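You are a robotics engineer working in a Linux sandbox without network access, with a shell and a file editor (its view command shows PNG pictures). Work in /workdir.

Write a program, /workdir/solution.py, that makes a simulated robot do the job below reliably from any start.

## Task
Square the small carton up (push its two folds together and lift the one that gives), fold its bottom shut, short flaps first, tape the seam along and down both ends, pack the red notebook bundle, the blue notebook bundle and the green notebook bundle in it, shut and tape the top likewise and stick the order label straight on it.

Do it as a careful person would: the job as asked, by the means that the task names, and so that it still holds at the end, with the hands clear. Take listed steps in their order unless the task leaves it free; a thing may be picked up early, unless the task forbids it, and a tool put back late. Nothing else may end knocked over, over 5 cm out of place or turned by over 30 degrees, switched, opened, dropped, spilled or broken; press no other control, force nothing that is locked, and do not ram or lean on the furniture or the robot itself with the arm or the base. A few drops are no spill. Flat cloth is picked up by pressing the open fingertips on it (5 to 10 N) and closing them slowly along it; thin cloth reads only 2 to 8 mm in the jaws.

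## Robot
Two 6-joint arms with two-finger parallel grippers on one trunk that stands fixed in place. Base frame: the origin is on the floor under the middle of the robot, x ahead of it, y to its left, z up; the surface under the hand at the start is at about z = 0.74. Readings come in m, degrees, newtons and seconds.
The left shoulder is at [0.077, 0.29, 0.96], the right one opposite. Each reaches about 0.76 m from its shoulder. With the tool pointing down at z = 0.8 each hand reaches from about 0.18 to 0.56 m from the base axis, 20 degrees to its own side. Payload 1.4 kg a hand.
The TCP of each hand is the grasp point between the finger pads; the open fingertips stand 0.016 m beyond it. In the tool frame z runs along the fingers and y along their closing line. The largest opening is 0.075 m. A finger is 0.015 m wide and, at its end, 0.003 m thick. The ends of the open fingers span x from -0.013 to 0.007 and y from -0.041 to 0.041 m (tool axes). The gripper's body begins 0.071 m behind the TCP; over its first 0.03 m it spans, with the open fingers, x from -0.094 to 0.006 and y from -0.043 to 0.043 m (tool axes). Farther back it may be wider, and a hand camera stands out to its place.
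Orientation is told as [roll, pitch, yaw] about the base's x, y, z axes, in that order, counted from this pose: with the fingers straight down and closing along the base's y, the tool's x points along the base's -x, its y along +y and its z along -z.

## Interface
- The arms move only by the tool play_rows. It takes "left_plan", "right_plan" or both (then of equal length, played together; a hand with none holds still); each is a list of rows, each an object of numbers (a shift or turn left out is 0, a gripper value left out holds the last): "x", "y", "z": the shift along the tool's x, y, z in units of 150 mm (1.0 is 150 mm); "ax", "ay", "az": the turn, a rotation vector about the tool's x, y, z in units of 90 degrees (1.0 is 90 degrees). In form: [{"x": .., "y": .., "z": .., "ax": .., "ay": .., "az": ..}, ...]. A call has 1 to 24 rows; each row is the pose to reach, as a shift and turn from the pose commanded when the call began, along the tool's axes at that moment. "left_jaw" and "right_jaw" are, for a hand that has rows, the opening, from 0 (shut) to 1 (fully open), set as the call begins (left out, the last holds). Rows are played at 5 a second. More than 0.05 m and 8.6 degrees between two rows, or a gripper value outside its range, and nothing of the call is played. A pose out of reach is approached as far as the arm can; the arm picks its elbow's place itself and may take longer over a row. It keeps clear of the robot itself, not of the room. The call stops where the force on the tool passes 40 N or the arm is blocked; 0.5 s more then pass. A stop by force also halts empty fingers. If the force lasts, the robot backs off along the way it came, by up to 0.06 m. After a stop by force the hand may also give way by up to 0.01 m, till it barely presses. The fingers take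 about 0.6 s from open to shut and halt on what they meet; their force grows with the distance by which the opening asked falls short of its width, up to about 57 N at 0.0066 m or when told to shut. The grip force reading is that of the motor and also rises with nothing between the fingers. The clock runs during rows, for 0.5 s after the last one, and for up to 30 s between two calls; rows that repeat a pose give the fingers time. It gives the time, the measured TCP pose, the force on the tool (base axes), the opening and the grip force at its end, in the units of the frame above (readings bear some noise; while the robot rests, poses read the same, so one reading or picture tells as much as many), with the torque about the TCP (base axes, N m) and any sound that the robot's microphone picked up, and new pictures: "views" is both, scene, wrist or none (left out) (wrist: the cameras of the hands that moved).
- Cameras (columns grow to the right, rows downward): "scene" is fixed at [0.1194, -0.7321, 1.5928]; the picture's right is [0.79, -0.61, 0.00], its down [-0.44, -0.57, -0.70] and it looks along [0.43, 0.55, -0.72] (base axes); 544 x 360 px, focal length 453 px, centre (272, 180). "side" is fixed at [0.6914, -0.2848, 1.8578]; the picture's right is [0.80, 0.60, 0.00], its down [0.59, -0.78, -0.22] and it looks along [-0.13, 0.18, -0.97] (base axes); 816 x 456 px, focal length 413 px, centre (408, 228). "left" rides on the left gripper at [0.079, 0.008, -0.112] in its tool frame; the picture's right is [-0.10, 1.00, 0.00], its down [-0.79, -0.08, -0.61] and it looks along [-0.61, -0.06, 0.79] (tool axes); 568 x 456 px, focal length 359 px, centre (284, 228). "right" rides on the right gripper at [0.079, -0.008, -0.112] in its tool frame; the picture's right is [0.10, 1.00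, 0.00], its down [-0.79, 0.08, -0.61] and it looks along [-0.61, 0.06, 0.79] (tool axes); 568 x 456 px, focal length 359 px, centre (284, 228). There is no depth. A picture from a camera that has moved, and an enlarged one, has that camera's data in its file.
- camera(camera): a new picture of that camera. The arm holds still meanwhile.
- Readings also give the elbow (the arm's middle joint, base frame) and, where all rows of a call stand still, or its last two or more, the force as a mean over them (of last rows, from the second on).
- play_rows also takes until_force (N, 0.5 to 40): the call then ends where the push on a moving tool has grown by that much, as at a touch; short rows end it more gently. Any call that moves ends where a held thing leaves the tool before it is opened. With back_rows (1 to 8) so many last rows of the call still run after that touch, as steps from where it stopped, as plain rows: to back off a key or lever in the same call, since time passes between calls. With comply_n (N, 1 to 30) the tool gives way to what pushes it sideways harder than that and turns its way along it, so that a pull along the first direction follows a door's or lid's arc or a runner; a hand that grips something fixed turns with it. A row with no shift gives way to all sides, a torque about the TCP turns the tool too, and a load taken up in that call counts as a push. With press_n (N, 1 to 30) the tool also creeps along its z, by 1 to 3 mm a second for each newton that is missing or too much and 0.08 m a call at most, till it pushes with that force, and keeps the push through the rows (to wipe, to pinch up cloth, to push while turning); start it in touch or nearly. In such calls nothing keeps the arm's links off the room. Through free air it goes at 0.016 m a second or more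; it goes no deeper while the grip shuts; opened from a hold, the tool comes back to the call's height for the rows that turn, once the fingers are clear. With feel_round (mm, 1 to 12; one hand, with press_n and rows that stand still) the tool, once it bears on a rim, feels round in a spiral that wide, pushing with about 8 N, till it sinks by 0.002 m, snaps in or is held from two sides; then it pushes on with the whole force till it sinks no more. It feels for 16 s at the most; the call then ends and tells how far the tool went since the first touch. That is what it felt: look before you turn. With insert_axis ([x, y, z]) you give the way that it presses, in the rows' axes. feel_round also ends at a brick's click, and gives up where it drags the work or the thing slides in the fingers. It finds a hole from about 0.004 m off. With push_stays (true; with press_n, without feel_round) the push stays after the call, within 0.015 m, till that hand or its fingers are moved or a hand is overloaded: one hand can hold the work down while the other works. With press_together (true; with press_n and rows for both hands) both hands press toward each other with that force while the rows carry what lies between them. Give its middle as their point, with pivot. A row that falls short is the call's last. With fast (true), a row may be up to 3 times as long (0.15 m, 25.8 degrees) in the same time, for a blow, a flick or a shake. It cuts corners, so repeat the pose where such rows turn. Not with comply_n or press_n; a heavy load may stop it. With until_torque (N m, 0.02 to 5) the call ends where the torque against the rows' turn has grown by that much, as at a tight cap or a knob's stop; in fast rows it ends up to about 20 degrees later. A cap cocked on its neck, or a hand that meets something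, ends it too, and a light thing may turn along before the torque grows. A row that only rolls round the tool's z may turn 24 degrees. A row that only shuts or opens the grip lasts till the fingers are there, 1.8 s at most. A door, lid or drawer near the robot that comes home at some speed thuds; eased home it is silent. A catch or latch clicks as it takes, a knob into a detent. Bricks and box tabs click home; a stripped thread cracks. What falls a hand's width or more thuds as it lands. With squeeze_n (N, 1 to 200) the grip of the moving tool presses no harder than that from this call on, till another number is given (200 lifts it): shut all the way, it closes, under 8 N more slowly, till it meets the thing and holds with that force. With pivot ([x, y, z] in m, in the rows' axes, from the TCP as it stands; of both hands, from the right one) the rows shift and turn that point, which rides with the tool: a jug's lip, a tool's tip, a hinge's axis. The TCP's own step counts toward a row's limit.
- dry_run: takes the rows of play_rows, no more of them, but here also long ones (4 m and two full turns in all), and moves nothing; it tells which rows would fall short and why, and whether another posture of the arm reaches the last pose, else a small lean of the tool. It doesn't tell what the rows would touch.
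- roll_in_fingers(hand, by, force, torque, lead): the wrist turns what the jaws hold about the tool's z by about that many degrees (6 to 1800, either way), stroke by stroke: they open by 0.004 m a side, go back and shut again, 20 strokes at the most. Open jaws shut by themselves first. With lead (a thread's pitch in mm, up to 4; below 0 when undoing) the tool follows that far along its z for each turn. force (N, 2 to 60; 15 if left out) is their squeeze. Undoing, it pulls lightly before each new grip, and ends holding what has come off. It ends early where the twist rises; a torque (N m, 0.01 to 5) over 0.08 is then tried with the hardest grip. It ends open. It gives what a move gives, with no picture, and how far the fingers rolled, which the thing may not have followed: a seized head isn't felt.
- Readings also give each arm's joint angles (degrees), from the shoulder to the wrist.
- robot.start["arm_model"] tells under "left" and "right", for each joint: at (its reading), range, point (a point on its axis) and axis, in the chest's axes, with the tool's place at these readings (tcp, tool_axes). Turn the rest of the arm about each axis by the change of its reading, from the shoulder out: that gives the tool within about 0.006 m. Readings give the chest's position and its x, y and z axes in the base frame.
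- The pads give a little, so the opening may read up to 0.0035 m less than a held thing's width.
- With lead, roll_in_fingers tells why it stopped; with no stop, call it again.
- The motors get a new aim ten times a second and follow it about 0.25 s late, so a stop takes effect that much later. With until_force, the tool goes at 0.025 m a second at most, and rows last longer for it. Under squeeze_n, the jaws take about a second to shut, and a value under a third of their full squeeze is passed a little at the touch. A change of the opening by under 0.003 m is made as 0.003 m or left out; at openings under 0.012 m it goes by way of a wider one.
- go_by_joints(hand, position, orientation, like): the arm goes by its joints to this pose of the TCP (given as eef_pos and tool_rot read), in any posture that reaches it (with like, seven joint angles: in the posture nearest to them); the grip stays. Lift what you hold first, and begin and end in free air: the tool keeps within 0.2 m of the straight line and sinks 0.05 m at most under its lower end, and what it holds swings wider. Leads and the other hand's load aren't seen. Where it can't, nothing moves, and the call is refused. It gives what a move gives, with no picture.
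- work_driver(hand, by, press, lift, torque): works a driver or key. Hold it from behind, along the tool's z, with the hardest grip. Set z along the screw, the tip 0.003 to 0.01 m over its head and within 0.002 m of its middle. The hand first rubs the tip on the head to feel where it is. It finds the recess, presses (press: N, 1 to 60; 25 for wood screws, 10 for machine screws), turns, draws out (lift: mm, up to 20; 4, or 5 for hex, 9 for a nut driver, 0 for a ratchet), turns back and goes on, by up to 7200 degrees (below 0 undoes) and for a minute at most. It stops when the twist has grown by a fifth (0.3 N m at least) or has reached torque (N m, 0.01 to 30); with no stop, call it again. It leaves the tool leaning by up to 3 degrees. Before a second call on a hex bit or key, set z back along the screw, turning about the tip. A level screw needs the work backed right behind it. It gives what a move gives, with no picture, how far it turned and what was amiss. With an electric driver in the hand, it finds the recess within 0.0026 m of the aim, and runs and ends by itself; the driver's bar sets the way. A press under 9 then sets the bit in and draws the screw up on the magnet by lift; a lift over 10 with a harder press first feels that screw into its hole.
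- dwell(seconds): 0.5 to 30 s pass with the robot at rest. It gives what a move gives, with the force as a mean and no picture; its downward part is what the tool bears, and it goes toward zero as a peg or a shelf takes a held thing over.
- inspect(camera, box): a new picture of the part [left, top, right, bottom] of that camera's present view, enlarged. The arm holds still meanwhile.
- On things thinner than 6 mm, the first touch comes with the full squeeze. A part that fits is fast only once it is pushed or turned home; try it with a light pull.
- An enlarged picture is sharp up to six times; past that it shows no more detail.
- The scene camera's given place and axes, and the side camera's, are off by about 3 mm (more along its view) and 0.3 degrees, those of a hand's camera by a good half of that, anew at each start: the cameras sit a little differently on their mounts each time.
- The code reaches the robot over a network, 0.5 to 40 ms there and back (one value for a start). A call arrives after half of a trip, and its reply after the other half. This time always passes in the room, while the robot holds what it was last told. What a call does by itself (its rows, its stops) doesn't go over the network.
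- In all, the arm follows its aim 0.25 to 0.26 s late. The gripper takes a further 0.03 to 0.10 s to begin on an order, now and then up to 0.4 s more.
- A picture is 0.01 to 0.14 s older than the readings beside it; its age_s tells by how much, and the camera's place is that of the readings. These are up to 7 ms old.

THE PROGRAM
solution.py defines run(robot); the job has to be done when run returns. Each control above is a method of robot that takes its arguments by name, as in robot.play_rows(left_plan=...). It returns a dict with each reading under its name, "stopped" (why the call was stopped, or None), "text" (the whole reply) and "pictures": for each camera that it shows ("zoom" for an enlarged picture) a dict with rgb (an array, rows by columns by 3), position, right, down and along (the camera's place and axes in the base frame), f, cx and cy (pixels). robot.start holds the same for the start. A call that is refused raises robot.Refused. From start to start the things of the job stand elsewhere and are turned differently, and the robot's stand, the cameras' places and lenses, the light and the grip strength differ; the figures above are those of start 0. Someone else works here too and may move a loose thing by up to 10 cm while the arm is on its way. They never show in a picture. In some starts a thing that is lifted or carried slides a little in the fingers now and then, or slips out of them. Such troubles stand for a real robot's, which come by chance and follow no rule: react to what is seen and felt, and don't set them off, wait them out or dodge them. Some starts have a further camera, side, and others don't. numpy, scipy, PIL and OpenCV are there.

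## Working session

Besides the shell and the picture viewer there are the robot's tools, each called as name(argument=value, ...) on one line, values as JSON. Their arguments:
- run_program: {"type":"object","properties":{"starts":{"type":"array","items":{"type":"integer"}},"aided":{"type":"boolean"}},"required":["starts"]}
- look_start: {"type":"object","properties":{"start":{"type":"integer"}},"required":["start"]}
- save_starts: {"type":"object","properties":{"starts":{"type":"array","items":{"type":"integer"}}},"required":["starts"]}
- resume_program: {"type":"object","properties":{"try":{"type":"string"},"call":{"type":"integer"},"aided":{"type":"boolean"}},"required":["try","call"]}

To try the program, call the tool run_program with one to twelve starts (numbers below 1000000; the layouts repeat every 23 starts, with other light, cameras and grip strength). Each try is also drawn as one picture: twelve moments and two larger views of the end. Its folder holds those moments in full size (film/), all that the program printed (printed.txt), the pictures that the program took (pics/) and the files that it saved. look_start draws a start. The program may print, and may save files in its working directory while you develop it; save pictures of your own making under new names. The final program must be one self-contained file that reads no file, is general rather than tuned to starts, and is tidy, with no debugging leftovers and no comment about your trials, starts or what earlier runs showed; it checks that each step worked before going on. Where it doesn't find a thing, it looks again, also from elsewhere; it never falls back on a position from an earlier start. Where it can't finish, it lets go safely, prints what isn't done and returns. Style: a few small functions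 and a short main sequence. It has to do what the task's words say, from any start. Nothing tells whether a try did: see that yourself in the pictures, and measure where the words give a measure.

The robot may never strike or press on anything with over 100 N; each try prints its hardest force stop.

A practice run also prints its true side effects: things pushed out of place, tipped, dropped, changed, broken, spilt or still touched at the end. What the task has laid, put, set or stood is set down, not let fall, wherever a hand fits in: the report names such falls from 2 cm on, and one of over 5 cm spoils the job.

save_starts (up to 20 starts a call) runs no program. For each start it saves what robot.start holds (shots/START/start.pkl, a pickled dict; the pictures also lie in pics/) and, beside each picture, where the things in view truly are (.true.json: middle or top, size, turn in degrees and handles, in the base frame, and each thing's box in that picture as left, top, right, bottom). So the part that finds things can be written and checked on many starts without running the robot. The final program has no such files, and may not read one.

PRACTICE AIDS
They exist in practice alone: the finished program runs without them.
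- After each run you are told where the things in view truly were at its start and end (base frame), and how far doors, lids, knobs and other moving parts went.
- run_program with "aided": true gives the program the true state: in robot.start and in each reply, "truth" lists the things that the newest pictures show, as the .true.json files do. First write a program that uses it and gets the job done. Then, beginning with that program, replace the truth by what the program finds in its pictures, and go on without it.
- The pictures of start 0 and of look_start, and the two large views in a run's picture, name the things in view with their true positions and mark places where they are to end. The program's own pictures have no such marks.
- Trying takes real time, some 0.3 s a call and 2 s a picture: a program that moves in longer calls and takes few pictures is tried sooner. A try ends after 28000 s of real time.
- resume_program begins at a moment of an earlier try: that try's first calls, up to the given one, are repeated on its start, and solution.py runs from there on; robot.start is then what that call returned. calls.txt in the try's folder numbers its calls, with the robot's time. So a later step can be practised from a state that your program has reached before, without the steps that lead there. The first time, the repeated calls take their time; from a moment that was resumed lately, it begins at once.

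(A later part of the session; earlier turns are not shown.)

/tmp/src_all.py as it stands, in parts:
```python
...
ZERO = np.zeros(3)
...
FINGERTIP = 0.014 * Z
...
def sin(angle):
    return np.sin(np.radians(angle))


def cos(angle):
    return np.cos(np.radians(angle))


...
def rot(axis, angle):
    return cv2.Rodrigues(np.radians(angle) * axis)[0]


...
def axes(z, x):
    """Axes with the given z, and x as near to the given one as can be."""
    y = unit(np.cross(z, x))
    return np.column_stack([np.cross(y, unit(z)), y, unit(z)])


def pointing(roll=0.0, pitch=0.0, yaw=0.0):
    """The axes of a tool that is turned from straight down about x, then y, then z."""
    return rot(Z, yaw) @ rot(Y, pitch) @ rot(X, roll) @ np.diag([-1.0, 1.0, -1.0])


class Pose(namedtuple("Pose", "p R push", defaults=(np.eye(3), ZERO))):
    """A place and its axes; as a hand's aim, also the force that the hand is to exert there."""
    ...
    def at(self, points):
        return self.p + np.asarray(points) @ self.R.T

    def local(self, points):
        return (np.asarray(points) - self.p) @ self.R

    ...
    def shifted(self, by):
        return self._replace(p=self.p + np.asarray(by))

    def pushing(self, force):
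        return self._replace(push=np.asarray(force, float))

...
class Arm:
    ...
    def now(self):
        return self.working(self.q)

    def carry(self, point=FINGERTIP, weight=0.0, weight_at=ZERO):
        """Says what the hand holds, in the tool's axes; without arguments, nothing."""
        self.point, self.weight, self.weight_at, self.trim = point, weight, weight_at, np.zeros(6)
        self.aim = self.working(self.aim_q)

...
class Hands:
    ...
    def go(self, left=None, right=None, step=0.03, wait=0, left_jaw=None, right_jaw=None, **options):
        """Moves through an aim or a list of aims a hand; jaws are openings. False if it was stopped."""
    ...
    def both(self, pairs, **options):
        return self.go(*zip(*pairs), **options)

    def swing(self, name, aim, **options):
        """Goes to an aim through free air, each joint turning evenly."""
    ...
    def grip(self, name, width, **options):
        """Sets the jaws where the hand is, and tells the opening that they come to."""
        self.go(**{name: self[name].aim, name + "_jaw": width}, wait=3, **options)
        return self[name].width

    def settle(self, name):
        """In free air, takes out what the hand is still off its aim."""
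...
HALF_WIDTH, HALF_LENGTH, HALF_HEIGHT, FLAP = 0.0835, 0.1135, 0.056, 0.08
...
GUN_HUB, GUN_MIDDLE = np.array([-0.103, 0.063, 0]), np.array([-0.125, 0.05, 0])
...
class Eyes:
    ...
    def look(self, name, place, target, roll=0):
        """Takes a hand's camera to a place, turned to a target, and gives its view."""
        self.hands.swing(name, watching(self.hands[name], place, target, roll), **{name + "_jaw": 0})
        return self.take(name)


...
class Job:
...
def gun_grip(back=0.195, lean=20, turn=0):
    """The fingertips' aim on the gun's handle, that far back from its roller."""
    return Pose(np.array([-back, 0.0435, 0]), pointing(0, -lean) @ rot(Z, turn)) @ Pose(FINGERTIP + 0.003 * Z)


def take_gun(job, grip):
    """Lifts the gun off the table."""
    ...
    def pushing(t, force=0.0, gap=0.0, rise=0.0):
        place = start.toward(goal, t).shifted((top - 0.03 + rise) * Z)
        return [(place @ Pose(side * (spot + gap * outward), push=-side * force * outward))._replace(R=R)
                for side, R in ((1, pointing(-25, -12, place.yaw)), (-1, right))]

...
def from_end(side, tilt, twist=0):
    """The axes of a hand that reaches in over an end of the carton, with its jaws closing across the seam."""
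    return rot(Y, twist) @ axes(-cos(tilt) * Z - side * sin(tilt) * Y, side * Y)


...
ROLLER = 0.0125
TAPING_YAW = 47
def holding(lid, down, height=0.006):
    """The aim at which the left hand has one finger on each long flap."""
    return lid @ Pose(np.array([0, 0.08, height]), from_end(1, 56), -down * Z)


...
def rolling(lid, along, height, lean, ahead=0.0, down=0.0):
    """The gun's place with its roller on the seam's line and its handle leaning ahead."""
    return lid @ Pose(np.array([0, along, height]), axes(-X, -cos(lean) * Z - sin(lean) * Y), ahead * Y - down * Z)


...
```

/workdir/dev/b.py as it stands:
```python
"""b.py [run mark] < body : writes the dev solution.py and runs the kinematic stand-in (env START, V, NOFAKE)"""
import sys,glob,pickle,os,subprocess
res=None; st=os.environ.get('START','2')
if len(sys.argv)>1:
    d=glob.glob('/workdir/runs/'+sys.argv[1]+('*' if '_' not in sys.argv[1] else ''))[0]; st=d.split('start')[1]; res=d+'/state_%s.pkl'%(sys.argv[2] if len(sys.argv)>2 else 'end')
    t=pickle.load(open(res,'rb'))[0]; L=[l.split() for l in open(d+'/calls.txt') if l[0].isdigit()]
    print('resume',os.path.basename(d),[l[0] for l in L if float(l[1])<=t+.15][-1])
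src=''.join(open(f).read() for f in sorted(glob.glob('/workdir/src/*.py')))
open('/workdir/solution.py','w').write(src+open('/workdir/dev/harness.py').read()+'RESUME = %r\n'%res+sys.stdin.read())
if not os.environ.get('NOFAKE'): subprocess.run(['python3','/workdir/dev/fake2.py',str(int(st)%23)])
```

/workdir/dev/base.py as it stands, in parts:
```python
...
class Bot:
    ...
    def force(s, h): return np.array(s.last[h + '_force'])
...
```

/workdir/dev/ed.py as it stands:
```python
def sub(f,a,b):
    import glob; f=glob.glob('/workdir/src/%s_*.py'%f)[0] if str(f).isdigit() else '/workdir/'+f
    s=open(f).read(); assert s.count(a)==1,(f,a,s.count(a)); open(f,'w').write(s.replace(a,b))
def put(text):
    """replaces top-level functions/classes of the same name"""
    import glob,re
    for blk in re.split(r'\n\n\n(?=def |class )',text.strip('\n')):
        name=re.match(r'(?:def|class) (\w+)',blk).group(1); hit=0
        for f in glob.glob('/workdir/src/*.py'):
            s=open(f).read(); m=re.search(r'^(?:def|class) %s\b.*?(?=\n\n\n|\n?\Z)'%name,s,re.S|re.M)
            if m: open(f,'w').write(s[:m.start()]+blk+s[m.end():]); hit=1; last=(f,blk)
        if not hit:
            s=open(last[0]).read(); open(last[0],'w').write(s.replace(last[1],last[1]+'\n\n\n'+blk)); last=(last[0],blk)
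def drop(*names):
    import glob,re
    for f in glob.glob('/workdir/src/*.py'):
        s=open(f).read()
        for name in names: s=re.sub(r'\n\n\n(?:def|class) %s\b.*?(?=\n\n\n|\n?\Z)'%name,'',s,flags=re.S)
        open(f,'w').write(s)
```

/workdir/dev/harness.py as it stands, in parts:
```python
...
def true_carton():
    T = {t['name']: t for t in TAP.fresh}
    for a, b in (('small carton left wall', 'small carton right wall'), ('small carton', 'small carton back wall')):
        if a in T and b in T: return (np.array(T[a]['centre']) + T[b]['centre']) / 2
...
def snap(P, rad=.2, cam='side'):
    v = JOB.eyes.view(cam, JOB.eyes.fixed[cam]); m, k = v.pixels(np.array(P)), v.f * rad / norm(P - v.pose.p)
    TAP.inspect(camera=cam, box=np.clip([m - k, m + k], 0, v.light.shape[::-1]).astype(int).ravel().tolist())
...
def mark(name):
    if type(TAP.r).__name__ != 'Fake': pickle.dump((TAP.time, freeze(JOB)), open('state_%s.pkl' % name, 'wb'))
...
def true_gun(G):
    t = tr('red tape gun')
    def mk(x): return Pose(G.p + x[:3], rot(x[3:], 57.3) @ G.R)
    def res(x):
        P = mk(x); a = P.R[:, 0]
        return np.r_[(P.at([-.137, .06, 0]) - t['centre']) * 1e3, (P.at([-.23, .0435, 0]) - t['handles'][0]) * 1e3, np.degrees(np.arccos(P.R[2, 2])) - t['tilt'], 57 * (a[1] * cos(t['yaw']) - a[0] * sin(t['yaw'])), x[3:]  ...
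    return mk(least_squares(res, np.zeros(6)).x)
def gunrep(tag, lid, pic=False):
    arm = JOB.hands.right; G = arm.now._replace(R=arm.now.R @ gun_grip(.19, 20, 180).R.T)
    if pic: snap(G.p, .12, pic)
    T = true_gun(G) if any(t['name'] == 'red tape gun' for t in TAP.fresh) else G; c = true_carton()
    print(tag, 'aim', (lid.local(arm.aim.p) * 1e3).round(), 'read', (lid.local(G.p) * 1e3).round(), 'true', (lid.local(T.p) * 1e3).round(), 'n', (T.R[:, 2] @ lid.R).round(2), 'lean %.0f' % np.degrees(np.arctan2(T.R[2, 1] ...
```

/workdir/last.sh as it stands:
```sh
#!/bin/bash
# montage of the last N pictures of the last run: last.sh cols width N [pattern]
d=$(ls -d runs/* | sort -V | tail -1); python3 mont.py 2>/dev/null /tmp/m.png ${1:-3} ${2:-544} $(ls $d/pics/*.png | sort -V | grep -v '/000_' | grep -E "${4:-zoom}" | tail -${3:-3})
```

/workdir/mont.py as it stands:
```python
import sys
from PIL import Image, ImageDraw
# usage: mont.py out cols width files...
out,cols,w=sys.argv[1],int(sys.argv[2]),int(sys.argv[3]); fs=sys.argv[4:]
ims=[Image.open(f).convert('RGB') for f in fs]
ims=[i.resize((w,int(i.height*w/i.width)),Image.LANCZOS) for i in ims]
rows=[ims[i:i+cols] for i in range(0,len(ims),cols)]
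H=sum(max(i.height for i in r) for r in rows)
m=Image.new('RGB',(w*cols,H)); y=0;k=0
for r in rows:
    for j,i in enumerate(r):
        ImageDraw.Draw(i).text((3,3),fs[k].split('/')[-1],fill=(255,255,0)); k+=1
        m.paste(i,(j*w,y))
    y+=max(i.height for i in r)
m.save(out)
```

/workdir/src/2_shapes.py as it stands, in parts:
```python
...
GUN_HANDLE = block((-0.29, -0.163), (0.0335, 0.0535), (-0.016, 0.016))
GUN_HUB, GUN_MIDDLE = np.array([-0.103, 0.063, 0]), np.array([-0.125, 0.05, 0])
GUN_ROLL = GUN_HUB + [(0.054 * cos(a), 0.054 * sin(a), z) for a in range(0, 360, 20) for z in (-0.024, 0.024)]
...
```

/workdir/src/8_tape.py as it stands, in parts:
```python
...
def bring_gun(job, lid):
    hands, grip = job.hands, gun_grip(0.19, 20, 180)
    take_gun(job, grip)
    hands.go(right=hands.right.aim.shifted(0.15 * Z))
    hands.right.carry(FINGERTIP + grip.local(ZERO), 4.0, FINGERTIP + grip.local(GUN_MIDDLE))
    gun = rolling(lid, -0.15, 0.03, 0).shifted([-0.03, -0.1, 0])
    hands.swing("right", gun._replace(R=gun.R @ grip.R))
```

resume_program(try="060_start5", call=239, aided=true)

```text
start 5: the program ran to its end; ended at 399 s after 25 calls; force stops 0; side effects: order carton back bottom is still touched; tape gun is still touched; picture: runs/061_start5/film.png
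truly, at the start (base frame, m): small carton middle [0.47, -0.159, 0.742], turned -86.0 degrees; notebook bundle middle [0.351, 0.031, 0.786], turned 10.0 degrees; small carton inside top [0.421, -0.162, 0.823], turned -86.0 degrees; notebook bundle middle [0.39, 0.181, 0.786], turned -175.0 degrees; notebook bundle middle [0.502, 0.194, 0.786], turned -68.0 degrees; order label middle [0.552, 0.049, 0.815], turned -72.0 degrees; small carton left bottom flap middle [0.376, -0.135, 0.748], turned to 0.0 degrees (shut 90.0, open 0.0); small carton front bottom flap middle [0.374, -0.166, 0.742], turned to 0.0 degrees (shut 90.0, open 0.0); small carton left wall middle [0.468, -0.129, 0.748], turned to 2.0 degrees (shut 90.0, open 0.0); small carton back bottom flap middle [0.385, -0.325, 0.751], turned to 0.0 degrees (shut 90.0, open 0.0); small carton right bottom flap middle [0.391, -0.355, 0.745], turned to -0.0 degrees (shut 90.0, open 0.0); small carton left top flap middle [0.56, -0.122, 0.748], turned to 0.0 degrees (shut 90.0, open 0.0); small carton back wall middle [0.482, -0.318, 0.751], turned to 178.0 degrees (shut 90.0, open 0.0); small carton front top flap middle [0.566, -0.152, 0.742], turned to 0.0 degrees (shut 90.0, open 0.0); small carton right wall middle [0.484, -0.348, 0.745], turned to 2.0 degrees (shut 90.0, open 0.0); label feeder middle [0.576, 0.057, 0.777], turned -72.0 degrees
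truly, at the end (base frame, m): small carton middle [0.373, -0.175, 0.876], turned -39.0 degrees; notebook bundle middle [0.505, 0.305, 0.786], turned 91.0 degrees; small carton inside top [0.424, -0.111, 0.926], turned -39.0 degrees; notebook bundle middle [0.39, 0.181, 0.786], turned -175.0 degrees; notebook bundle middle [0.502, 0.194, 0.786], turned -68.0 degrees; order label middle [0.552, 0.049, 0.815], turned -72.0 degrees; small carton left bottom flap middle [0.369, -0.068, 0.928], turned to 90.0 degrees (shut 90.0, open 0.0); small carton back bottom flap middle [0.452, -0.081, 0.932], turned to 90.3 degrees (shut 90.0, open 0.0); red tape gun middle [0.406, -0.106, 1.141], turned -36.0 degrees; small carton back wall middle [0.477, -0.049, 0.876], turned to 91.0 degrees (shut 90.0, open 0.0); small carton left wall middle [0.338, -0.042, 0.876], turned to 89.0 degrees (shut 90.0, open 0.0); small carton front bottom flap middle [0.399, -0.144, 0.932], turned to 90.3 degrees (shut 90.0, open 0.0); small carton right bottom flap middle [0.481, -0.156, 0.928], turned to 90.0 degrees (shut 90.0, open 0.0); small carton back top flap middle [0.478, -0.048, 0.78], turned to -1.5 degrees (shut 90.0, open 0.0); small carton left top flap middle [0.338, -0.042, 0.784], turned to 0.0 degrees (shut 90.0, open 0.0); small carton right wall middle [0.513, -0.182, 0.876], turned to 89.0 degrees (shut 90.0, open 0.0)
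truly, parts that move: small carton left bottom flap turns from 90 (shut) to 0 (open) degrees: 0 at the start, 0 to 90 on the way, 90 at the end; small carton front bottom flap turns from 90 (shut) to 0 (open) degrees: 0 at the start, 0 to 90.3 on the way, 90.3 at the end; small carton left wall turns from 90 (shut) to 0 (open) degrees: 2 at the start, 2 to 89 on the way, 89 at the end; small carton back bottom flap turns from 90 (shut) to 0 (open) degrees: 0 at the start, 0 to 90.3 on the way, 90.3 at the end; small carton right bottom flap turns from 90 (shut) to 0 (open) degrees: -0 at the start, -0 to 90 on the way, 90 at the end; small carton left top flap turns from 90 (shut) to 0 (open) degrees: 0 at the start, 0 to 0 on the way, 0 at the end; small carton back wall turns from 90 (shut) to 0 (open) degrees: 178 at the start, 91 to 178 on the way, 91 at the end; small carton front top flap turns from 90 (shut) to 0 (open) degrees: 0 at the start, 0 to 3.1 on the way, 0.7 at the end
ready aim [   0. -146.  -55.] read [   1. -145.  -56.] true [  -2. -144.  -53.] n [-1.   -0.   -0.02] lean 3 c [  1.  -2. -58.] kbf=90 fbf=90 lbf=89 lw=89 rbf=89 
press aim [   0. -126.  -55.] read [   0. -120.  -55.] true [  -4. -118.  -53.] n [-1.   -0.01 -0.02] lean 1 c [  1.  -2. -57.] kbf=90 fbf=90 lbf=90 lw=89 rbf=90 rip
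up aim [   0. -126.  -12.] read [   3. -114.  -10.] true [  -1. -112.   -7.] n [-1.   -0.01 -0.02] lean 1 c [  1.   3. -54.] kbf=90 fbf=90 lbf=90 lw=89 rbf=90 rip
edge aim [   0. -110.   12.] read [  1. -84.  13.] true [ -2. -81.  15.] n [-1.   -0.04 -0.02] lean 6 c [  1.  -2. -58.] kbf=90 fbf=90 lbf=90 lw=89 rbf=90 rip
mid aim [ 0.  0. 12.] read [ 2. 14. 15.] true [-3. 16. 16.] n [-1.   -0.03 -0.02] lean -1 c [  1.  -2. -58.] kbf=90 fbf=90 lbf=90 lw=89 rbf=90 rip, rip
aside aim [ 0.  0. 12.] read [ 2. 16. 16.] true [-3. 17. 17.] n [-1.   -0.03 -0.02] lean -1 c [ -1.  -2. -58.] kbf=90 fbf=90 lbf=90 lw=89 rbf=90 
far aim [ -0. 100.  12.] read [  8. 130.  -6.] true [  5. 137. -10.] n [-1.   -0.08 -0.02] lean 46 c [ -1.  -2. -58.] kbf=90 fbf=90 lbf=90 lw=89 rbf=90 rip, rip
edge aim [  0. 126. -12.] read [  4. 124.  -2.] true [  1. 127.  -1.] n [-1.   -0.02 -0.05] lean 59 c [ -1.  -2. -58.] kbf=90 fbf=90 lbf=90 lw=89 rbf=90 
wall aim [  0. 126. -55.] read [ 19. 125.  -6.] true [ 14. 125.  -0.] n [-0.99 -0.03 -0.1 ] lean 62 c [ -1.  -2. -58.] kbf=90 fbf=90 lbf=90 lw=89 rbf=90 
cut aim [  0. 126. -60.] read [ 16. 131. -30.] true [ 12. 133. -30.] n [-1.   -0.04 -0.09] lean 59 c [ -1.  -2. -58.] kbf=90 fbf=90 lbf=90 lw=89 rbf=90 
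cut aim [ -0. 136. -85.] read [  2. 132. -81.] true [ -3. 133. -81.] n [-1.   -0.01 -0.02] lean 52 c [ -1.  -2. -58.] kbf=90 fbf=90 lbf=90 lw=89 rbf=90 
cut aim [  0. 151. -90.] read [  4. 147. -85.] true [  1. 150. -86.] n [-1.   -0.02 -0.03] lean 36 c [ -1.  -2. -58.] kbf=90 fbf=90 lbf=90 lw=89 rbf=90 
cut aim [ -0. 176. -90.] read [ -1. 171. -87.] true [ -6. 169. -88.] n [-1.   -0.01 -0.02] lean 37 c [ -1.  -2. -58.] kbf=90 fbf=90 lbf=90 lw=89 rbf=90 
  NOTE 397 heard snap
cut aim [ -0. 196. -80.] read [  0. 191. -77.] true [ -5. 190. -78.] n [-1.   -0.01 -0.02] lean 37 c [ -1.  -2. -58.] kbf=90 fbf=90 lbf=90 lw=89 rbf=90 snap
off aim [ 0. 50. 60.] read [-3. 47. 60.] true [-7. 49. 61.] n [-1.   -0.   -0.01] lean 11 c [ -1.  -2. -58.] kbf=90 fbf=90 lbf=90 lw=89 rbf=90
```

```bash
cd /workdir && ./last.sh 3 500 6
```

```text
(no output)
```

View /tmp/m.png

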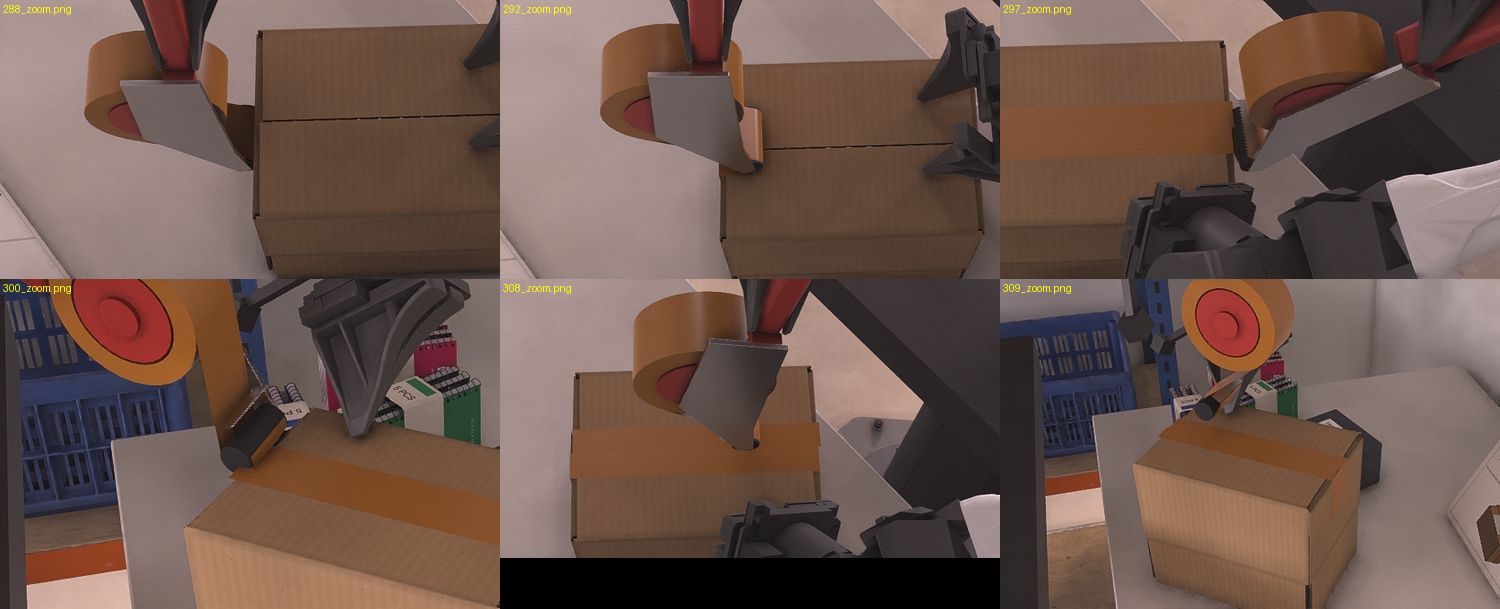

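```bash
cd /workdir && python3 - <<'EOF'
import sys; sys.path.insert(0,'/workdir/dev')
from ed import *
sub(2,"GUN_HUB, GUN_MIDDLE = np.array([-0.103, 0.063, 0]), np.array([-0.125, 0.05, 0])","GUN_HUB, GUN_MIDDLE, GUN_ROLLER = np.array([(-0.103, 0.063, 0), (-0.125, 0.05, 0), (0.003, 0.009, 0)])")
sub(8,"grip.local(ZERO)","grip.local(GUN_ROLLER)")
sub('dev/harness.py',"T = true_gun(G) if","T = true_gun(G @ Pose(-GUN_ROLLER)) @ Pose(GUN_ROLLER) if")
EOF
cat > /tmp/body.py <<'EOF'
def body(job):
    hands=job.hands; lid=job.carton.shifted(.194*Z); grip=gun_grip(0.19, 20, 180); end=HALF_LENGTH+ROLLER
    hands.right.carry(FINGERTIP + grip.local(GUN_ROLLER), 4.0, FINGERTIP + grip.local(GUN_MIDDLE))
    def gun(*way):
        place=rolling(lid,*way); return place._replace(R=place.R@grip.R)
    def braced(along,height,lean,ahead=0,down=0):
        return holding(lid,14).pushing(-14*Z-ahead*lid.R[:,1]), gun(along,height,lean,ahead,down)
    hands.go(right=gun(-end-.02,-.06,2)); hands.settle('right')
    hands.both([braced(-end,-.06,2),braced(-end,-.06,2,5)],step=.006); gunrep('press',lid)
    hands.go(*braced(-end,-.016,2,5),step=.008); gunrep('up',lid)
    hands.both([braced(-end,-.006,2,1),braced(-end+.002,.006,4,.5,.5),braced(-HALF_LENGTH,ROLLER,6,0,1),braced(-.105,ROLLER,8,0,5)],step=.005); gunrep('edge',lid)
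    hands.both([braced(-.1,ROLLER,8,0,6),braced(.02,ROLLER,0,0,6)],step=.012); gunrep('mid',lid); mark('mid')
    def aside(down,height=.004,back=0): return Pose(lid.at([.058,.06,height]),rot(Z,lid.yaw-TAPING_YAW)@pointing(-45,-30,-30),back*lid.R[:,1]-down*Z)
    hands.go(left=[holding(lid,0),holding(lid,0,.04),aside(0,.04)],left_jaw=0); hands.go(left=[aside(0),aside(12)],step=.01)
    hands.go(right=[gun(.06,ROLLER,20,0,6),gun(.095,ROLLER,50,0,5)],step=.012); gunrep('far',lid); mark('far')
    def held(along,height,lean,ahead=0,down=0): return aside(12,back=-ahead), gun(along,height,lean,ahead,down)
    hands.both([held(HALF_LENGTH,ROLLER,56,0,2),held(end+.004,.005,58),held(end+.004,-.02,58)],step=.005); gunrep('edge',lid)
    hands.go(*held(end,-.022,58,-5),step=.008); gunrep('wall0',lid,'scene')
    hands.go(*held(end,-.06,58,-5),step=.008); gunrep('wall',lid,'scene'); mark('wall')
    for way in ((end,-.06,58),(end+.01,-.085,50),(end+.05,-.09,35),(end+.07,-.08,35)):
        hands.go(*held(*way),step=.01); snapd='snap' in hands.heard; gunrep('cut',lid)
        if snapd: break
    hands.go(right=[gun(end+.05,.04,25),gun(.05,.06,10),gun(-.15,.05,0).shifted([-.03,-.1,0])])
    hands.go(left=[aside(0),aside(0,.06)]); mark('taped')
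    job.eyes.look('left',np.array([.2,.14,1.08]),lid.at([0,.11,-.03]))
EOF
python3 dev/b.py 060 < /tmp/body.py
```

```text
fake 5 t=37
resume 060_start5 239
```

resume_program(try="060_start5", call=239, aided=true)

```text
start 5: the program ran to its end; ended at 405 s after 23 calls; force stops 0; side effects: tape gun is still touched; picture: runs/062_start5/film.png
truly, at the start (base frame, m): small carton middle [0.47, -0.159, 0.742], turned -86.0 degrees; notebook bundle middle [0.351, 0.031, 0.786], turned 10.0 degrees; small carton inside top [0.421, -0.162, 0.823], turned -86.0 degrees; notebook bundle middle [0.39, 0.181, 0.786], turned -175.0 degrees; notebook bundle middle [0.502, 0.194, 0.786], turned -68.0 degrees; order label middle [0.552, 0.049, 0.815], turned -72.0 degrees; small carton left bottom flap middle [0.376, -0.135, 0.748], turned to 0.0 degrees (shut 90.0, open 0.0); small carton front bottom flap middle [0.374, -0.166, 0.742], turned to 0.0 degrees (shut 90.0, open 0.0); small carton left wall middle [0.468, -0.129, 0.748], turned to 2.0 degrees (shut 90.0, open 0.0); small carton back bottom flap middle [0.385, -0.325, 0.751], turned to 0.0 degrees (shut 90.0, open 0.0); small carton right bottom flap middle [0.391, -0.355, 0.745], turned to -0.0 degrees (shut 90.0, open 0.0); small carton left top flap middle [0.56, -0.122, 0.748], turned to 0.0 degrees (shut 90.0, open 0.0); small carton back wall middle [0.482, -0.318, 0.751], turned to 178.0 degrees (shut 90.0, open 0.0); small carton front top flap middle [0.566, -0.152, 0.742], turned to 0.0 degrees (shut 90.0, open 0.0); small carton right wall middle [0.484, -0.348, 0.745], turned to 2.0 degrees (shut 90.0, open 0.0); label feeder middle [0.576, 0.057, 0.777], turned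 -72.0 degrees
truly, at the end (base frame, m): small carton middle [0.313, -0.028, 0.876], turned -51.0 degrees; notebook bundle middle [0.505, 0.305, 0.786], turned 91.0 degrees; small carton inside top [0.377, 0.023, 0.926], turned -51.0 degrees; notebook bundle middle [0.409, 0.189, 0.786], turned -161.0 degrees; notebook bundle middle [0.502, 0.194, 0.786], turned -68.0 degrees; order label middle [0.552, 0.049, 0.815], turned -72.0 degrees; red tape gun middle [0.539, -0.346, 1.134], turned -111.0 degrees; small carton front bottom flap middle [0.339, -0.008, 0.957], turned to 52.6 degrees (shut 90.0, open 0.0); small carton left bottom flap middle [0.333, 0.077, 0.929], turned to 88.0 degrees (shut 90.0, open 0.0); small carton back bottom flap middle [0.417, 0.052, 0.957], turned to 52.6 degrees (shut 90.0, open 0.0); small carton right bottom flap middle [0.423, -0.033, 0.929], turned to 88.1 degrees (shut 90.0, open 0.0); small carton back wall middle [0.442, 0.072, 0.876], turned to 91.0 degrees (shut 90.0, open 0.0); small carton right wall middle [0.448, -0.065, 0.876], turned to 89.0 degrees (shut 90.0, open 0.0); small carton front top flap middle [0.313, -0.028, 0.78], turned to -0.1 degrees (shut 90.0, open 0.0); small carton back top flap middle [0.439, 0.07, 0.78], turned to 6.0 degrees (shut 90.0, open 0.0); small carton right top flap middle [0.448, -0.065, 0.784], turned to -0.7 degrees (shut 90.0, open 0.0)
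truly, parts that move: small carton left bottom flap turns from 90 (shut) to 0 (open) degrees: 0 at the start, 0 to 90 on the way, 88 at the end; small carton front bottom flap turns from 90 (shut) to 0 (open) degrees: 0 at the start, 0 to 90.3 on the way, 52.6 at the end; small carton left wall turns from 90 (shut) to 0 (open) degrees: 2 at the start, 2 to 89.3 on the way, 89 at the end; small carton back bottom flap turns from 90 (shut) to 0 (open) degrees: 0 at the start, 0 to 90.3 on the way, 52.6 at the end; small carton right bottom flap turns from 90 (shut) to 0 (open) degrees: -0 at the start, -0 to 103.6 on the way, 88.1 at the end; small carton left top flap turns from 90 (shut) to 0 (open) degrees: 0 at the start, 0 to 0 on the way, 0 at the end; small carton back wall turns from 90 (shut) to 0 (open) degrees: 178 at the start, 90.7 to 178 on the way, 91 at the end; small carton front top flap turns from 90 (shut) to 0 (open) degrees: 0 at the start, -0.2 to 1.3 on the way, -0.1 at the end
press aim [   0. -126.  -60.] read [   6. -112.  -59.] true [   3. -109.  -57.] n [-1.   -0.02 -0.03] lean 1 c [  3.  16. -58.] kbf=90 fbf=90 lbf=90 lw=89 rbf=90 
up aim [   0. -126.  -16.] read [   2. -101.  -20.] true [ -1. -97. -17.] n [-1.   -0.01 -0.01] lean -1 c [  2.  29. -58.] kbf=90 fbf=90 lbf=90 lw=89 rbf=90 rip
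edge aim [   0. -105.   12.] read [-20. -97. -16.] true [-25. -97. -16.] n [-1.    0.02  0.07] lean 6 c [  2.  29. -58.] kbf=90 fbf=90 lbf=90 lw=89 rbf=90 
mid aim [-0. 20. 12.] read [-21. -46. -11.] true [-28. -51. -11.] n [-0.99  0.1   0.05] lean 10 c [ -4.  73. -58.] kbf=90 fbf=90 lbf=90 lw=88 rbf=90 rip
  NOTE 385 heard snap
far aim [-0. 95. 12.] read [-34.  68.   7.] true [-45.  70.   4.] n [-0.99  0.09  0.07] lean 55 c [ 76. 121. -59.] kbf=90 fbf=52 lbf=90 lw=88 rbf=103 snap
edge aim [ -0. 130. -20.] read [-11. 109.  11.] true [-24. 110.  12.] n [-1.    0.07 -0.02] lean 63 c [ 76. 121. -59.] kbf=90 fbf=55 lbf=90 lw=88 rbf=103 
wall0 aim [  0. 126. -22.] read [-28.  78.   5.] true [-41.  78.   8.] n [-0.99  0.14  0.02] lean 67 c [ 76. 121. -59.] kbf=90 fbf=53 lbf=90 lw=88 rbf=103 
wall aim [  0. 126. -60.] read [-33.  66.  -1.] true [-46.  67.   2.] n [-0.99  0.16  0.02] lean 72 c [ 76. 121. -59.] kbf=90 fbf=53 lbf=90 lw=88 rbf=103 
cut aim [  0. 126. -60.] read [-30.  68.   0.] true [-46.  66.   4.] n [-0.99  0.15  0.02] lean 72 c [ 76. 121. -59.] kbf=90 fbf=53 lbf=90 lw=88 rbf=103 
cut aim [ -0. 136. -85.] read [-27.  72.  -8.] true [-46.  67.   1.] n [-0.99  0.16 -0.  ] lean 68 c [ 76. 121. -59.] kbf=90 fbf=53 lbf=90 lw=88 rbf=103 
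cut aim [ -0. 176. -90.] read [-24.  77.  -8.] true [-45.  69.   0.] n [-0.98  0.21 -0.04] lean 55 c [ 76. 121. -59.] kbf=90 fbf=53 lbf=90 lw=88 rbf=103 
cut aim [ -0. 196. -80.] read [-18. 109.  -7.] true [-39. 101.  -1.] n [-0.98  0.18 -0.02] lean 53 c [ 76. 121. -59.] kbf=90 fbf=53 lbf=90 lw=88 rbf=103
```

```bash
cd /workdir && ./last.sh 3 500 3 'zoom|left'
```

```text
(no output)
```

View /tmp/m.png

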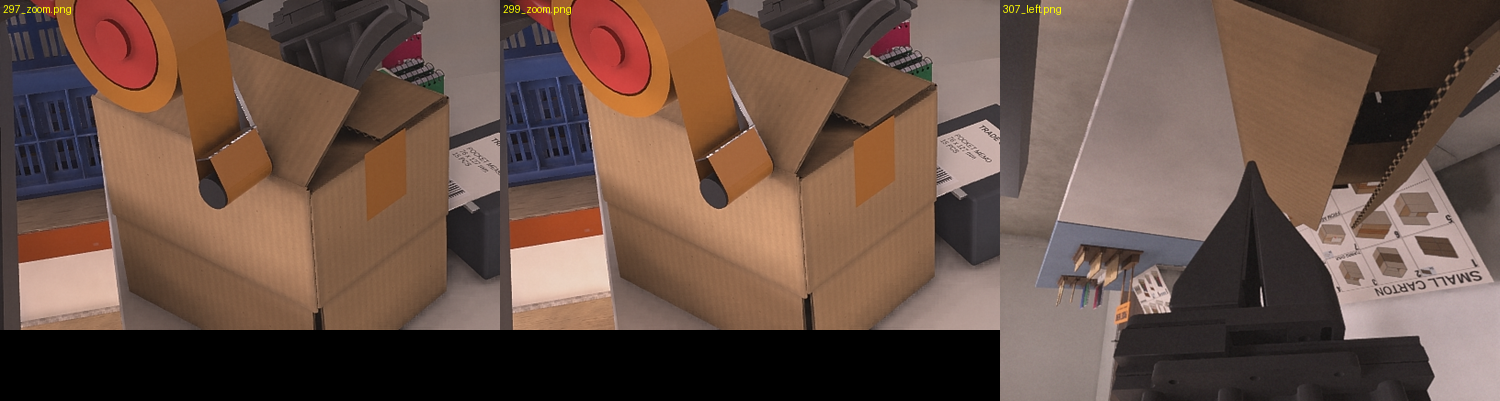

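```bash
cd /workdir && cp /tmp/body.py /tmp/tape.py && cat > /tmp/body.py <<'EOF'
def body(job):
    hands=job.hands; lid=job.carton.shifted(.194*Z); grip=gun_grip(0.19, 20, 180); end=HALF_LENGTH+ROLLER; u=lid.R[:,1]
    def rep(t):
        c=true_carton(); print(t,'L',(lid.local(hands.left.now.p)*1e3).round(),(hands.left.force@lid.R).round(),'tilt %.0f'%np.degrees(np.arccos(-hands.left.now.R[2,2])),'R',(lid.local(hands.right.now.p)*1e3).round(),(hands.right.force@lid.R).round(),'c',c is not None and (lid.local(c)*1e3).round())
    hands.right.carry(FINGERTIP + grip.local(GUN_ROLLER), 4.0, FINGERTIP + grip.local(GUN_MIDDLE))
    def gun(*way):
        place=rolling(lid,*way); return place._replace(R=place.R@grip.R)
    hands.go(right=gun(-end-.02,-.06,2)); hands.settle('right'); rep('ready')
    for H in (0,2,3,4,5,5,0):
        hands.go(holding(lid,14).pushing(-14*Z-H*u),gun(-end,-.06,2,H),step=.006); rep('gun%d %s'%(H,hands.heard))
    hands.go(right=gun(-end-.04,-.06,2))
    for H in (-3,-6,-9,0,3,6,9,0):
        hands.go(left=holding(lid,14).pushing(-14*Z+H*u),wait=2); rep(H)
EOF
python3 dev/b.py 060 < /tmp/body.py
```

```text
fake 5 t=20
resume 060_start5 239
```

resume_program(try="060_start5", call=239, aided=true)

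```text
start 5: the program ran to its end; ended at 387 s after 20 calls; force stops 0; side effects: order carton back bottom is still touched; order carton front bottom is still touched; tape gun is still touched; picture: runs/063_start5/film.png
truly, at the start (base frame, m): small carton middle [0.47, -0.159, 0.742], turned -86.0 degrees; notebook bundle middle [0.351, 0.031, 0.786], turned 10.0 degrees; small carton inside top [0.421, -0.162, 0.823], turned -86.0 degrees; notebook bundle middle [0.39, 0.181, 0.786], turned -175.0 degrees; notebook bundle middle [0.502, 0.194, 0.786], turned -68.0 degrees; order label middle [0.552, 0.049, 0.815], turned -72.0 degrees; small carton left bottom flap middle [0.376, -0.135, 0.748], turned to 0.0 degrees (shut 90.0, open 0.0); small carton front bottom flap middle [0.374, -0.166, 0.742], turned to 0.0 degrees (shut 90.0, open 0.0); small carton left wall middle [0.468, -0.129, 0.748], turned to 2.0 degrees (shut 90.0, open 0.0); small carton back bottom flap middle [0.385, -0.325, 0.751], turned to 0.0 degrees (shut 90.0, open 0.0); small carton right bottom flap middle [0.391, -0.355, 0.745], turned to -0.0 degrees (shut 90.0, open 0.0); small carton left top flap middle [0.56, -0.122, 0.748], turned to 0.0 degrees (shut 90.0, open 0.0); small carton back wall middle [0.482, -0.318, 0.751], turned to 178.0 degrees (shut 90.0, open 0.0); small carton front top flap middle [0.566, -0.152, 0.742], turned to 0.0 degrees (shut 90.0, open 0.0); small carton right wall middle [0.484, -0.348, 0.745], turned to 2.0 degrees (shut 90.0, open 0.0); label feeder middle [0.576, 0.057, 0.777], turned -72.0 degrees
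truly, at the end (base frame, m): small carton middle [0.36, -0.16, 0.876], turned -38.0 degrees; notebook bundle middle [0.505, 0.305, 0.786], turned 91.0 degrees; small carton inside top [0.41, -0.095, 0.926], turned -38.0 degrees; notebook bundle middle [0.39, 0.181, 0.786], turned -175.0 degrees; notebook bundle middle [0.502, 0.194, 0.786], turned -68.0 degrees; order label middle [0.552, 0.049, 0.815], turned -72.0 degrees; small carton left bottom flap middle [0.355, -0.053, 0.928], turned to 90.0 degrees (shut 90.0, open 0.0); small carton front bottom flap middle [0.385, -0.128, 0.932], turned to 90.3 degrees (shut 90.0, open 0.0); red tape gun middle [0.584, -0.252, 1.023], turned -21.0 degrees; small carton back bottom flap middle [0.438, -0.065, 0.932], turned to 90.3 degrees (shut 90.0, open 0.0); small carton left wall middle [0.323, -0.027, 0.876], turned to 88.9 degrees (shut 90.0, open 0.0); small carton back wall middle [0.463, -0.032, 0.876], turned to 91.1 degrees (shut 90.0, open 0.0); small carton right bottom flap middle [0.468, -0.139, 0.928], turned to 90.0 degrees (shut 90.0, open 0.0); small carton right wall middle [0.5, -0.165, 0.876], turned to 88.9 degrees (shut 90.0, open 0.0); small carton front top flap middle [0.36, -0.159, 0.78], turned to 0.8 degrees (shut 90.0, open 0.0); small carton back top flap middle [0.463, -0.032, 0.78], turned to 0.0 degrees (shut 90.0, open 0.0)
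truly, parts that move: small carton left bottom flap turns from 90 (shut) to 0 (open) degrees: 0 at the start, 0 to 90 on the way, 90 at the end; small carton front bottom flap turns from 90 (shut) to 0 (open) degrees: 0 at the start, 0 to 90.3 on the way, 90.3 at the end; small carton left wall turns from 90 (shut) to 0 (open) degrees: 2 at the start, 2 to 89 on the way, 88.9 at the end; small carton back bottom flap turns from 90 (shut) to 0 (open) degrees: 0 at the start, 0 to 90.3 on the way, 90.3 at the end; small carton right bottom flap turns from 90 (shut) to 0 (open) degrees: -0 at the start, -0 to 90 on the way, 90 at the end; small carton left top flap turns from 90 (shut) to 0 (open) degrees: 0 at the start, 0 to 0 on the way, 0 at the end; small carton back wall turns from 90 (shut) to 0 (open) degrees: 178 at the start, 91 to 178 on the way, 91.1 at the end; small carton front top flap turns from 90 (shut) to 0 (open) degrees: 0 at the start, 0 to 1.3 on the way, 0.8 at the end
ready L [-3. 71. 14.] [ 1. -0. 14.] tilt 59 R [   1. -145.  -60.] [ 1. -0. -5.] c [  1.  -2. -58.]
gun0  L [-3. 69. 14.] [ 0. -1. 16.] tilt 60 R [  -2. -128.  -60.] [ 4. -7. -3.] c [  1.  -2. -58.]
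gun2  L [-2. 68. 14.] [-0.  1. 16.] tilt 60 R [  -1. -128.  -61.] [ 3. -8. -3.] c [  1.  -2. -58.]
gun3  L [-2. 67. 14.] [-1. -0. 14.] tilt 60 R [   0. -129.  -60.] [ 1. -7. -3.] c [  1.  -3. -58.]
gun4  L [-1. 66. 14.] [-1. -0. 13.] tilt 60 R [   2. -129.  -60.] [  2. -10.  -2.] c [  1.  -3. -58.]
gun5  L [-1. 64. 14.] [-0.  0. 13.] tilt 60 R [   6. -111.  -60.] [-0. -2. -6.] c [  3.  17. -58.]
gun5  L [-1. 64. 14.] [-1.  0. 13.] tilt 60 R [   5. -110.  -60.] [ 1. -5. -4.] c [  3.  19. -58.]
gun0  L [-2. 65. 15.] [ 1. -2. 14.] tilt 61 R [  -1. -121.  -62.] [-0.  1. -5.] c [  3.  19. -58.]
-3 L [-2. 64. 14.] [ 0.  1. 13.] tilt 61 R [  -3. -172.  -58.] [-2.  5. -7.] c [  3.  19. -58.]
-6 L [ 2. 62. 14.] [-1.  2. 10.] tilt 61 R [  -3. -172.  -58.] [-2.  6. -8.] c [  3.  19. -58.]
-9 L [ 3. 59. 14.] [ 0.  3. 10.] tilt 61 R [  -3. -172.  -58.] [-2.  6. -7.] c [  3.  19. -58.]
0 L [ 0. 64. 14.] [-0. -2. 16.] tilt 61 R [  -3. -172.  -58.] [-2.  6. -7.] c [  3.  19. -58.]
3 L [-5. 68. 12.] [ 1. -1. 15.] tilt 60 R [  -3. -172.  -58.] [-3.  5. -7.] c [  3.  19. -58.]
6 L [-4. 72. 12.] [-0. -2. 17.] tilt 59 R [  -3. -172.  -58.] [-2.  5. -7.] c [  3.  19. -58.]
9 L [-5. 79.  8.] [ 1. -1. 19.] tilt 58 R [  -3. -172.  -58.] [-2.  6. -7.] c [  3.  19. -58.]
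0 L [-4. 67. 14.] [ 1.  1. 16.] tilt 60 R [  -3. -172.  -58.] [-2.  6. -7.] c [  3.  19. -58.]
```

```bash
cd /workdir && cat > src/8_tape.py <<'EOF'


# ---------------------------------------------------------------- taping

ROLLER = 0.0125
END = HALF_LENGTH + ROLLER
TAPING_YAW = 47
TAPING_GRIP = gun_grip(0.19, 20, 180)


def rolling(lid, along, height, lean, ahead=0.0, down=0.0):
    """The aim that has the gun's roller in line with the seam and its handle leaning ahead."""
    gun = axes(-X, -cos(lean) * Z - sin(lean) * Y)
    return lid @ Pose(np.array([0, along, height]), gun @ TAPING_GRIP.R, ahead * Y - down * Z)


def beside_carton(lid):
    return rolling(lid, -0.15, 0.04, 0).shifted([-0.03, -0.1, 0])


def astride_seam(lid, down, height=0.006):
    """The aim at which the left hand has one finger on each long flap."""
    return lid @ Pose(np.array([0, 0.03, height]), from_end(1, 32), -down * Z)


def beside_seam(lid, down, height=0.004):
    return lid @ Pose(np.array([0.06, 0.05, height]), pointing(-45, -30, -77), -down * Z)


def bring_gun(job, lid):
    hands = job.hands
    take_gun(job, TAPING_GRIP)
    hands.go(right=hands.right.aim.shifted(0.15 * Z))
    hands.right.carry(FINGERTIP + TAPING_GRIP.local(GUN_ROLLER), 4.0, FINGERTIP + TAPING_GRIP.local(GUN_MIDDLE))
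    hands.swing("right", beside_carton(lid))


def tape_first_end(job, lid):
    """Holds the flaps down and rolls tape up the far end and onto the seam. Tells where the lid then is."""
    hands = job.hands
    hands.swing("left", astride_seam(lid, 0, 0.085), left_jaw=0.066)
    hands.settle("left")
    hands.go(left=[astride_seam(lid, 0, 0.045), astride_seam(lid, 5, 0.015), astride_seam(lid, 17)], step=0.01)
    hands.go(right=rolling(lid, -END - 0.02, -0.058, 2))
    hands.settle("right")
    for height in (-0.058, -0.035, -0.012):
        hands.go(right=rolling(lid, -END, height, 2, 5), step=0.008)
        gunrep('wall', lid)
        lid = lid @ Pose(max(0, lid.local(hands.right.now.p)[1] + END) * Y)
    hands.go(right=[rolling(lid, -END, -0.008, 2), rolling(lid, -END, 0.022, 5), rolling(lid, -0.105, 0.022, 8),
                    rolling(lid, -0.1, ROLLER, 8, 0, 6), rolling(lid, -0.055, ROLLER, 2, 0, 6)], step=0.008)
    gunrep('top', lid)
    return lid


def tape_seam_and_second_end(job, lid):
    """Steadies the carton beside the seam, rolls on along it and down the near end, and cuts the tape."""
    hands = job.hands
    hands.go(left=[astride_seam(lid, 0), astride_seam(lid, 0, 0.03)])
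    hands.go(left=beside_seam(lid, 0, 0.03), left_jaw=0)
    hands.go(left=[beside_seam(lid, 0), beside_seam(lid, 16)], step=0.01)
    hands.go(right=[rolling(lid, 0.04, ROLLER, 15, 0, 6), rolling(lid, 0.095, ROLLER, 50, 0, 5)], step=0.012)
    gunrep('far', lid)
    hands.go(right=[rolling(lid, 0.105, ROLLER, 55), rolling(lid, END + 0.008, 0.012, 58), rolling(lid, END + 0.006, -0.022, 58)], step=0.006)
    gunrep('edge', lid)
    for height in (-0.022, -0.04, -0.06):
        hands.go(right=rolling(lid, END, height, 58, -5), step=0.008)
        gunrep('wall', lid)
        lid = lid @ Pose(min(0, lid.local(hands.right.now.p)[1] - END) * Y)
    hands.go(right=[rolling(lid, END, -0.06, 58), rolling(lid, END + 0.015, -0.08, 50), rolling(lid, END + 0.075, -0.08, 35)], step=0.01)
    gunrep('cut', lid)
    hands.go(right=[rolling(lid, END + 0.05, 0.04, 25), rolling(lid, 0.05, 0.06, 10), beside_carton(lid)])
    hands.go(left=[beside_seam(lid, 0), beside_seam(lid, 0, 0.08)])
EOF
cat > /tmp/body.py <<'EOF'
def body(job):
    hands=job.hands; lid=job.carton.shifted(.194*Z); grip=TAPING_GRIP
    hands.right.carry(FINGERTIP + grip.local(GUN_ROLLER), 4.0, FINGERTIP + grip.local(GUN_MIDDLE))
    hands.go(left=[hands.left.aim.pushing(ZERO).shifted(u*Z) for u in (0,.08)])
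    lid=tape_first_end(job,lid); mark('first'); tape_seam_and_second_end(job,lid); mark('taped')
    job.eyes.look('left',np.array([.2,.14,1.08]),lid.at([0,.11,-.03])); snap(lid.p,.2,'scene')
EOF
python3 dev/b.py 060 < /tmp/body.py
```

```text
fake 5 t=45
resume 060_start5 239
```

resume_program(try="060_start5", call=239, aided=true)

```text
start 5: the program ran to its end; ended at 416 s after 28 calls; force stops 0; side effects: tape gun is still touched; picture: runs/064_start5/film.png
truly, at the start (base frame, m): small carton middle [0.47, -0.159, 0.742], turned -86.0 degrees; notebook bundle middle [0.351, 0.031, 0.786], turned 10.0 degrees; small carton inside top [0.421, -0.162, 0.823], turned -86.0 degrees; notebook bundle middle [0.39, 0.181, 0.786], turned -175.0 degrees; notebook bundle middle [0.502, 0.194, 0.786], turned -68.0 degrees; order label middle [0.552, 0.049, 0.815], turned -72.0 degrees; small carton left bottom flap middle [0.376, -0.135, 0.748], turned to 0.0 degrees (shut 90.0, open 0.0); small carton front bottom flap middle [0.374, -0.166, 0.742], turned to 0.0 degrees (shut 90.0, open 0.0); small carton left wall middle [0.468, -0.129, 0.748], turned to 2.0 degrees (shut 90.0, open 0.0); small carton back bottom flap middle [0.385, -0.325, 0.751], turned to 0.0 degrees (shut 90.0, open 0.0); small carton right bottom flap middle [0.391, -0.355, 0.745], turned to -0.0 degrees (shut 90.0, open 0.0); small carton left top flap middle [0.56, -0.122, 0.748], turned to 0.0 degrees (shut 90.0, open 0.0); small carton back wall middle [0.482, -0.318, 0.751], turned to 178.0 degrees (shut 90.0, open 0.0); small carton front top flap middle [0.566, -0.152, 0.742], turned to 0.0 degrees (shut 90.0, open 0.0); small carton right wall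 middle [0.484, -0.348, 0.745], turned to 2.0 degrees (shut 90.0, open 0.0); label feeder middle [0.576, 0.057, 0.777], turned -72.0 degrees
truly, at the end (base frame, m): small carton middle [0.385, -0.18, 0.876], turned -37.0 degrees; notebook bundle middle [0.505, 0.305, 0.786], turned 91.0 degrees; small carton inside top [0.434, -0.114, 0.926], turned -37.0 degrees; notebook bundle middle [0.39, 0.181, 0.786], turned -175.0 degrees; notebook bundle middle [0.502, 0.194, 0.786], turned -68.0 degrees; order label middle [0.552, 0.049, 0.815], turned -72.0 degrees; red tape gun middle [0.551, -0.354, 1.125], turned 6.0 degrees; small carton left bottom flap middle [0.378, -0.073, 0.928], turned to 90.0 degrees (shut 90.0, open 0.0); small carton left wall middle [0.345, -0.048, 0.876], turned to 89.2 degrees (shut 90.0, open 0.0); small carton back bottom flap middle [0.46, -0.083, 0.932], turned to 90.3 degrees (shut 90.0, open 0.0); small carton front bottom flap middle [0.41, -0.147, 0.932], turned to 90.3 degrees (shut 90.0, open 0.0); small carton left top flap middle [0.345, -0.048, 0.784], turned to 0.0 degrees (shut 90.0, open 0.0); small carton back wall middle [0.485, -0.05, 0.876], turned to 90.8 degrees (shut 90.0, open 0.0); small carton right bottom flap middle [0.492, -0.157, 0.928], turned to 90.0 degrees (shut 90.0, open 0.0); small carton back top flap middle [0.484, -0.05, 0.78], turned to 0.8 degrees (shut 90.0, open 0.0); small carton front top flap middle [0.386, -0.18, 0.78], turned to 0.8 degrees (shut 90.0, open 0.0)
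truly, parts that move: small carton left bottom flap turns from 90 (shut) to 0 (open) degrees: 0 at the start, 0 to 90 on the way, 90 at the end; small carton front bottom flap turns from 90 (shut) to 0 (open) degrees: 0 at the start, 0 to 90.3 on the way, 90.3 at the end; small carton left wall turns from 90 (shut) to 0 (open) degrees: 2 at the start, 2 to 89.2 on the way, 89.2 at the end; small carton back bottom flap turns from 90 (shut) to 0 (open) degrees: 0 at the start, 0 to 90.3 on the way, 90.3 at the end; small carton right bottom flap turns from 90 (shut) to 0 (open) degrees: -0 at the start, -0 to 90 on the way, 90 at the end; small carton left top flap turns from 90 (shut) to 0 (open) degrees: 0 at the start, 0 to 0 on the way, 0 at the end; small carton back wall turns from 90 (shut) to 0 (open) degrees: 178 at the start, 90.8 to 178 on the way, 90.8 at the end; small carton front top flap turns from 90 (shut) to 0 (open) degrees: 0 at the start, 0 to 1.3 on the way, 0.8 at the end
wall aim [   0. -126.  -58.] read [   2. -127.  -50.] true [  -1. -126.  -48.] n [-1.   -0.01 -0.05] lean 3 c [  1.  -1. -58.] kbf=90 fbf=90 lbf=90 lw=89 rbf=90 rip
wall aim [   0. -126.  -35.] read [   5. -128.  -30.] true [   0. -126.  -27.] n [-1.   -0.   -0.03] lean 3 c [  1.  -1. -58.] kbf=90 fbf=90 lbf=90 lw=89 rbf=90 rip
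wall aim [   0. -126.  -12.] read [   5. -128.   -7.] true [   0. -125.   -3.] n [-1.   -0.   -0.03] lean 3 c [  1.  -1. -58.] kbf=90 fbf=90 lbf=90 lw=89 rbf=90 rip
top aim [ -0. -55.  12.] read [ -4. -69.  12.] true [ -8. -70.  14.] n [-1.    0.02 -0.01] lean 5 c [  1.  -1. -58.] kbf=90 fbf=90 lbf=90 lw=89 rbf=90 rip
far aim [-0. 95. 12.] read [ 2. 92. 14.] true [-3. 93. 13.] n [-1.   -0.   -0.03] lean 51 c [  0.  -1. -58.] kbf=90 fbf=90 lbf=90 lw=89 rbf=90 rip, rip, rip
edge aim [  0. 132. -22.] read [  2. 126. -18.] true [ -3. 128. -17.] n [-1.    0.   -0.03] lean 59 c [  0.  -1. -58.] kbf=90 fbf=90 lbf=90 lw=89 rbf=90 
wall aim [  0. 126. -22.] read [ -1. 116. -18.] true [ -3. 117. -17.] n [-1.    0.02 -0.05] lean 59 c [  4. -11. -58.] kbf=90 fbf=90 lbf=90 lw=89 rbf=90 rip
wall aim [  0. 126. -40.] read [  9. 126. -35.] true [  6. 126. -31.] n [-1.   -0.01 -0.06] lean 58 c [  4.  -2. -58.] kbf=90 fbf=90 lbf=90 lw=89 rbf=90 rip
wall aim [  0. 126. -60.] read [  9. 126. -57.] true [  6. 126. -53.] n [-1.   -0.01 -0.06] lean 58 c [  4.  -1. -58.] kbf=90 fbf=90 lbf=90 lw=89 rbf=90 rip
cut aim [ -0. 201. -80.] read [  2. 193. -77.] true [ -3. 195. -78.] n [-1.    0.02 -0.03] lean 36 c [  4.  -1. -58.] kbf=90 fbf=90 lbf=90 lw=89 rbf=90 
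  NOTE 411 heard snap
```

```bash
cd /workdir && ./last.sh 2 500 2 'zoom|left'
```

```text
(no output)
```

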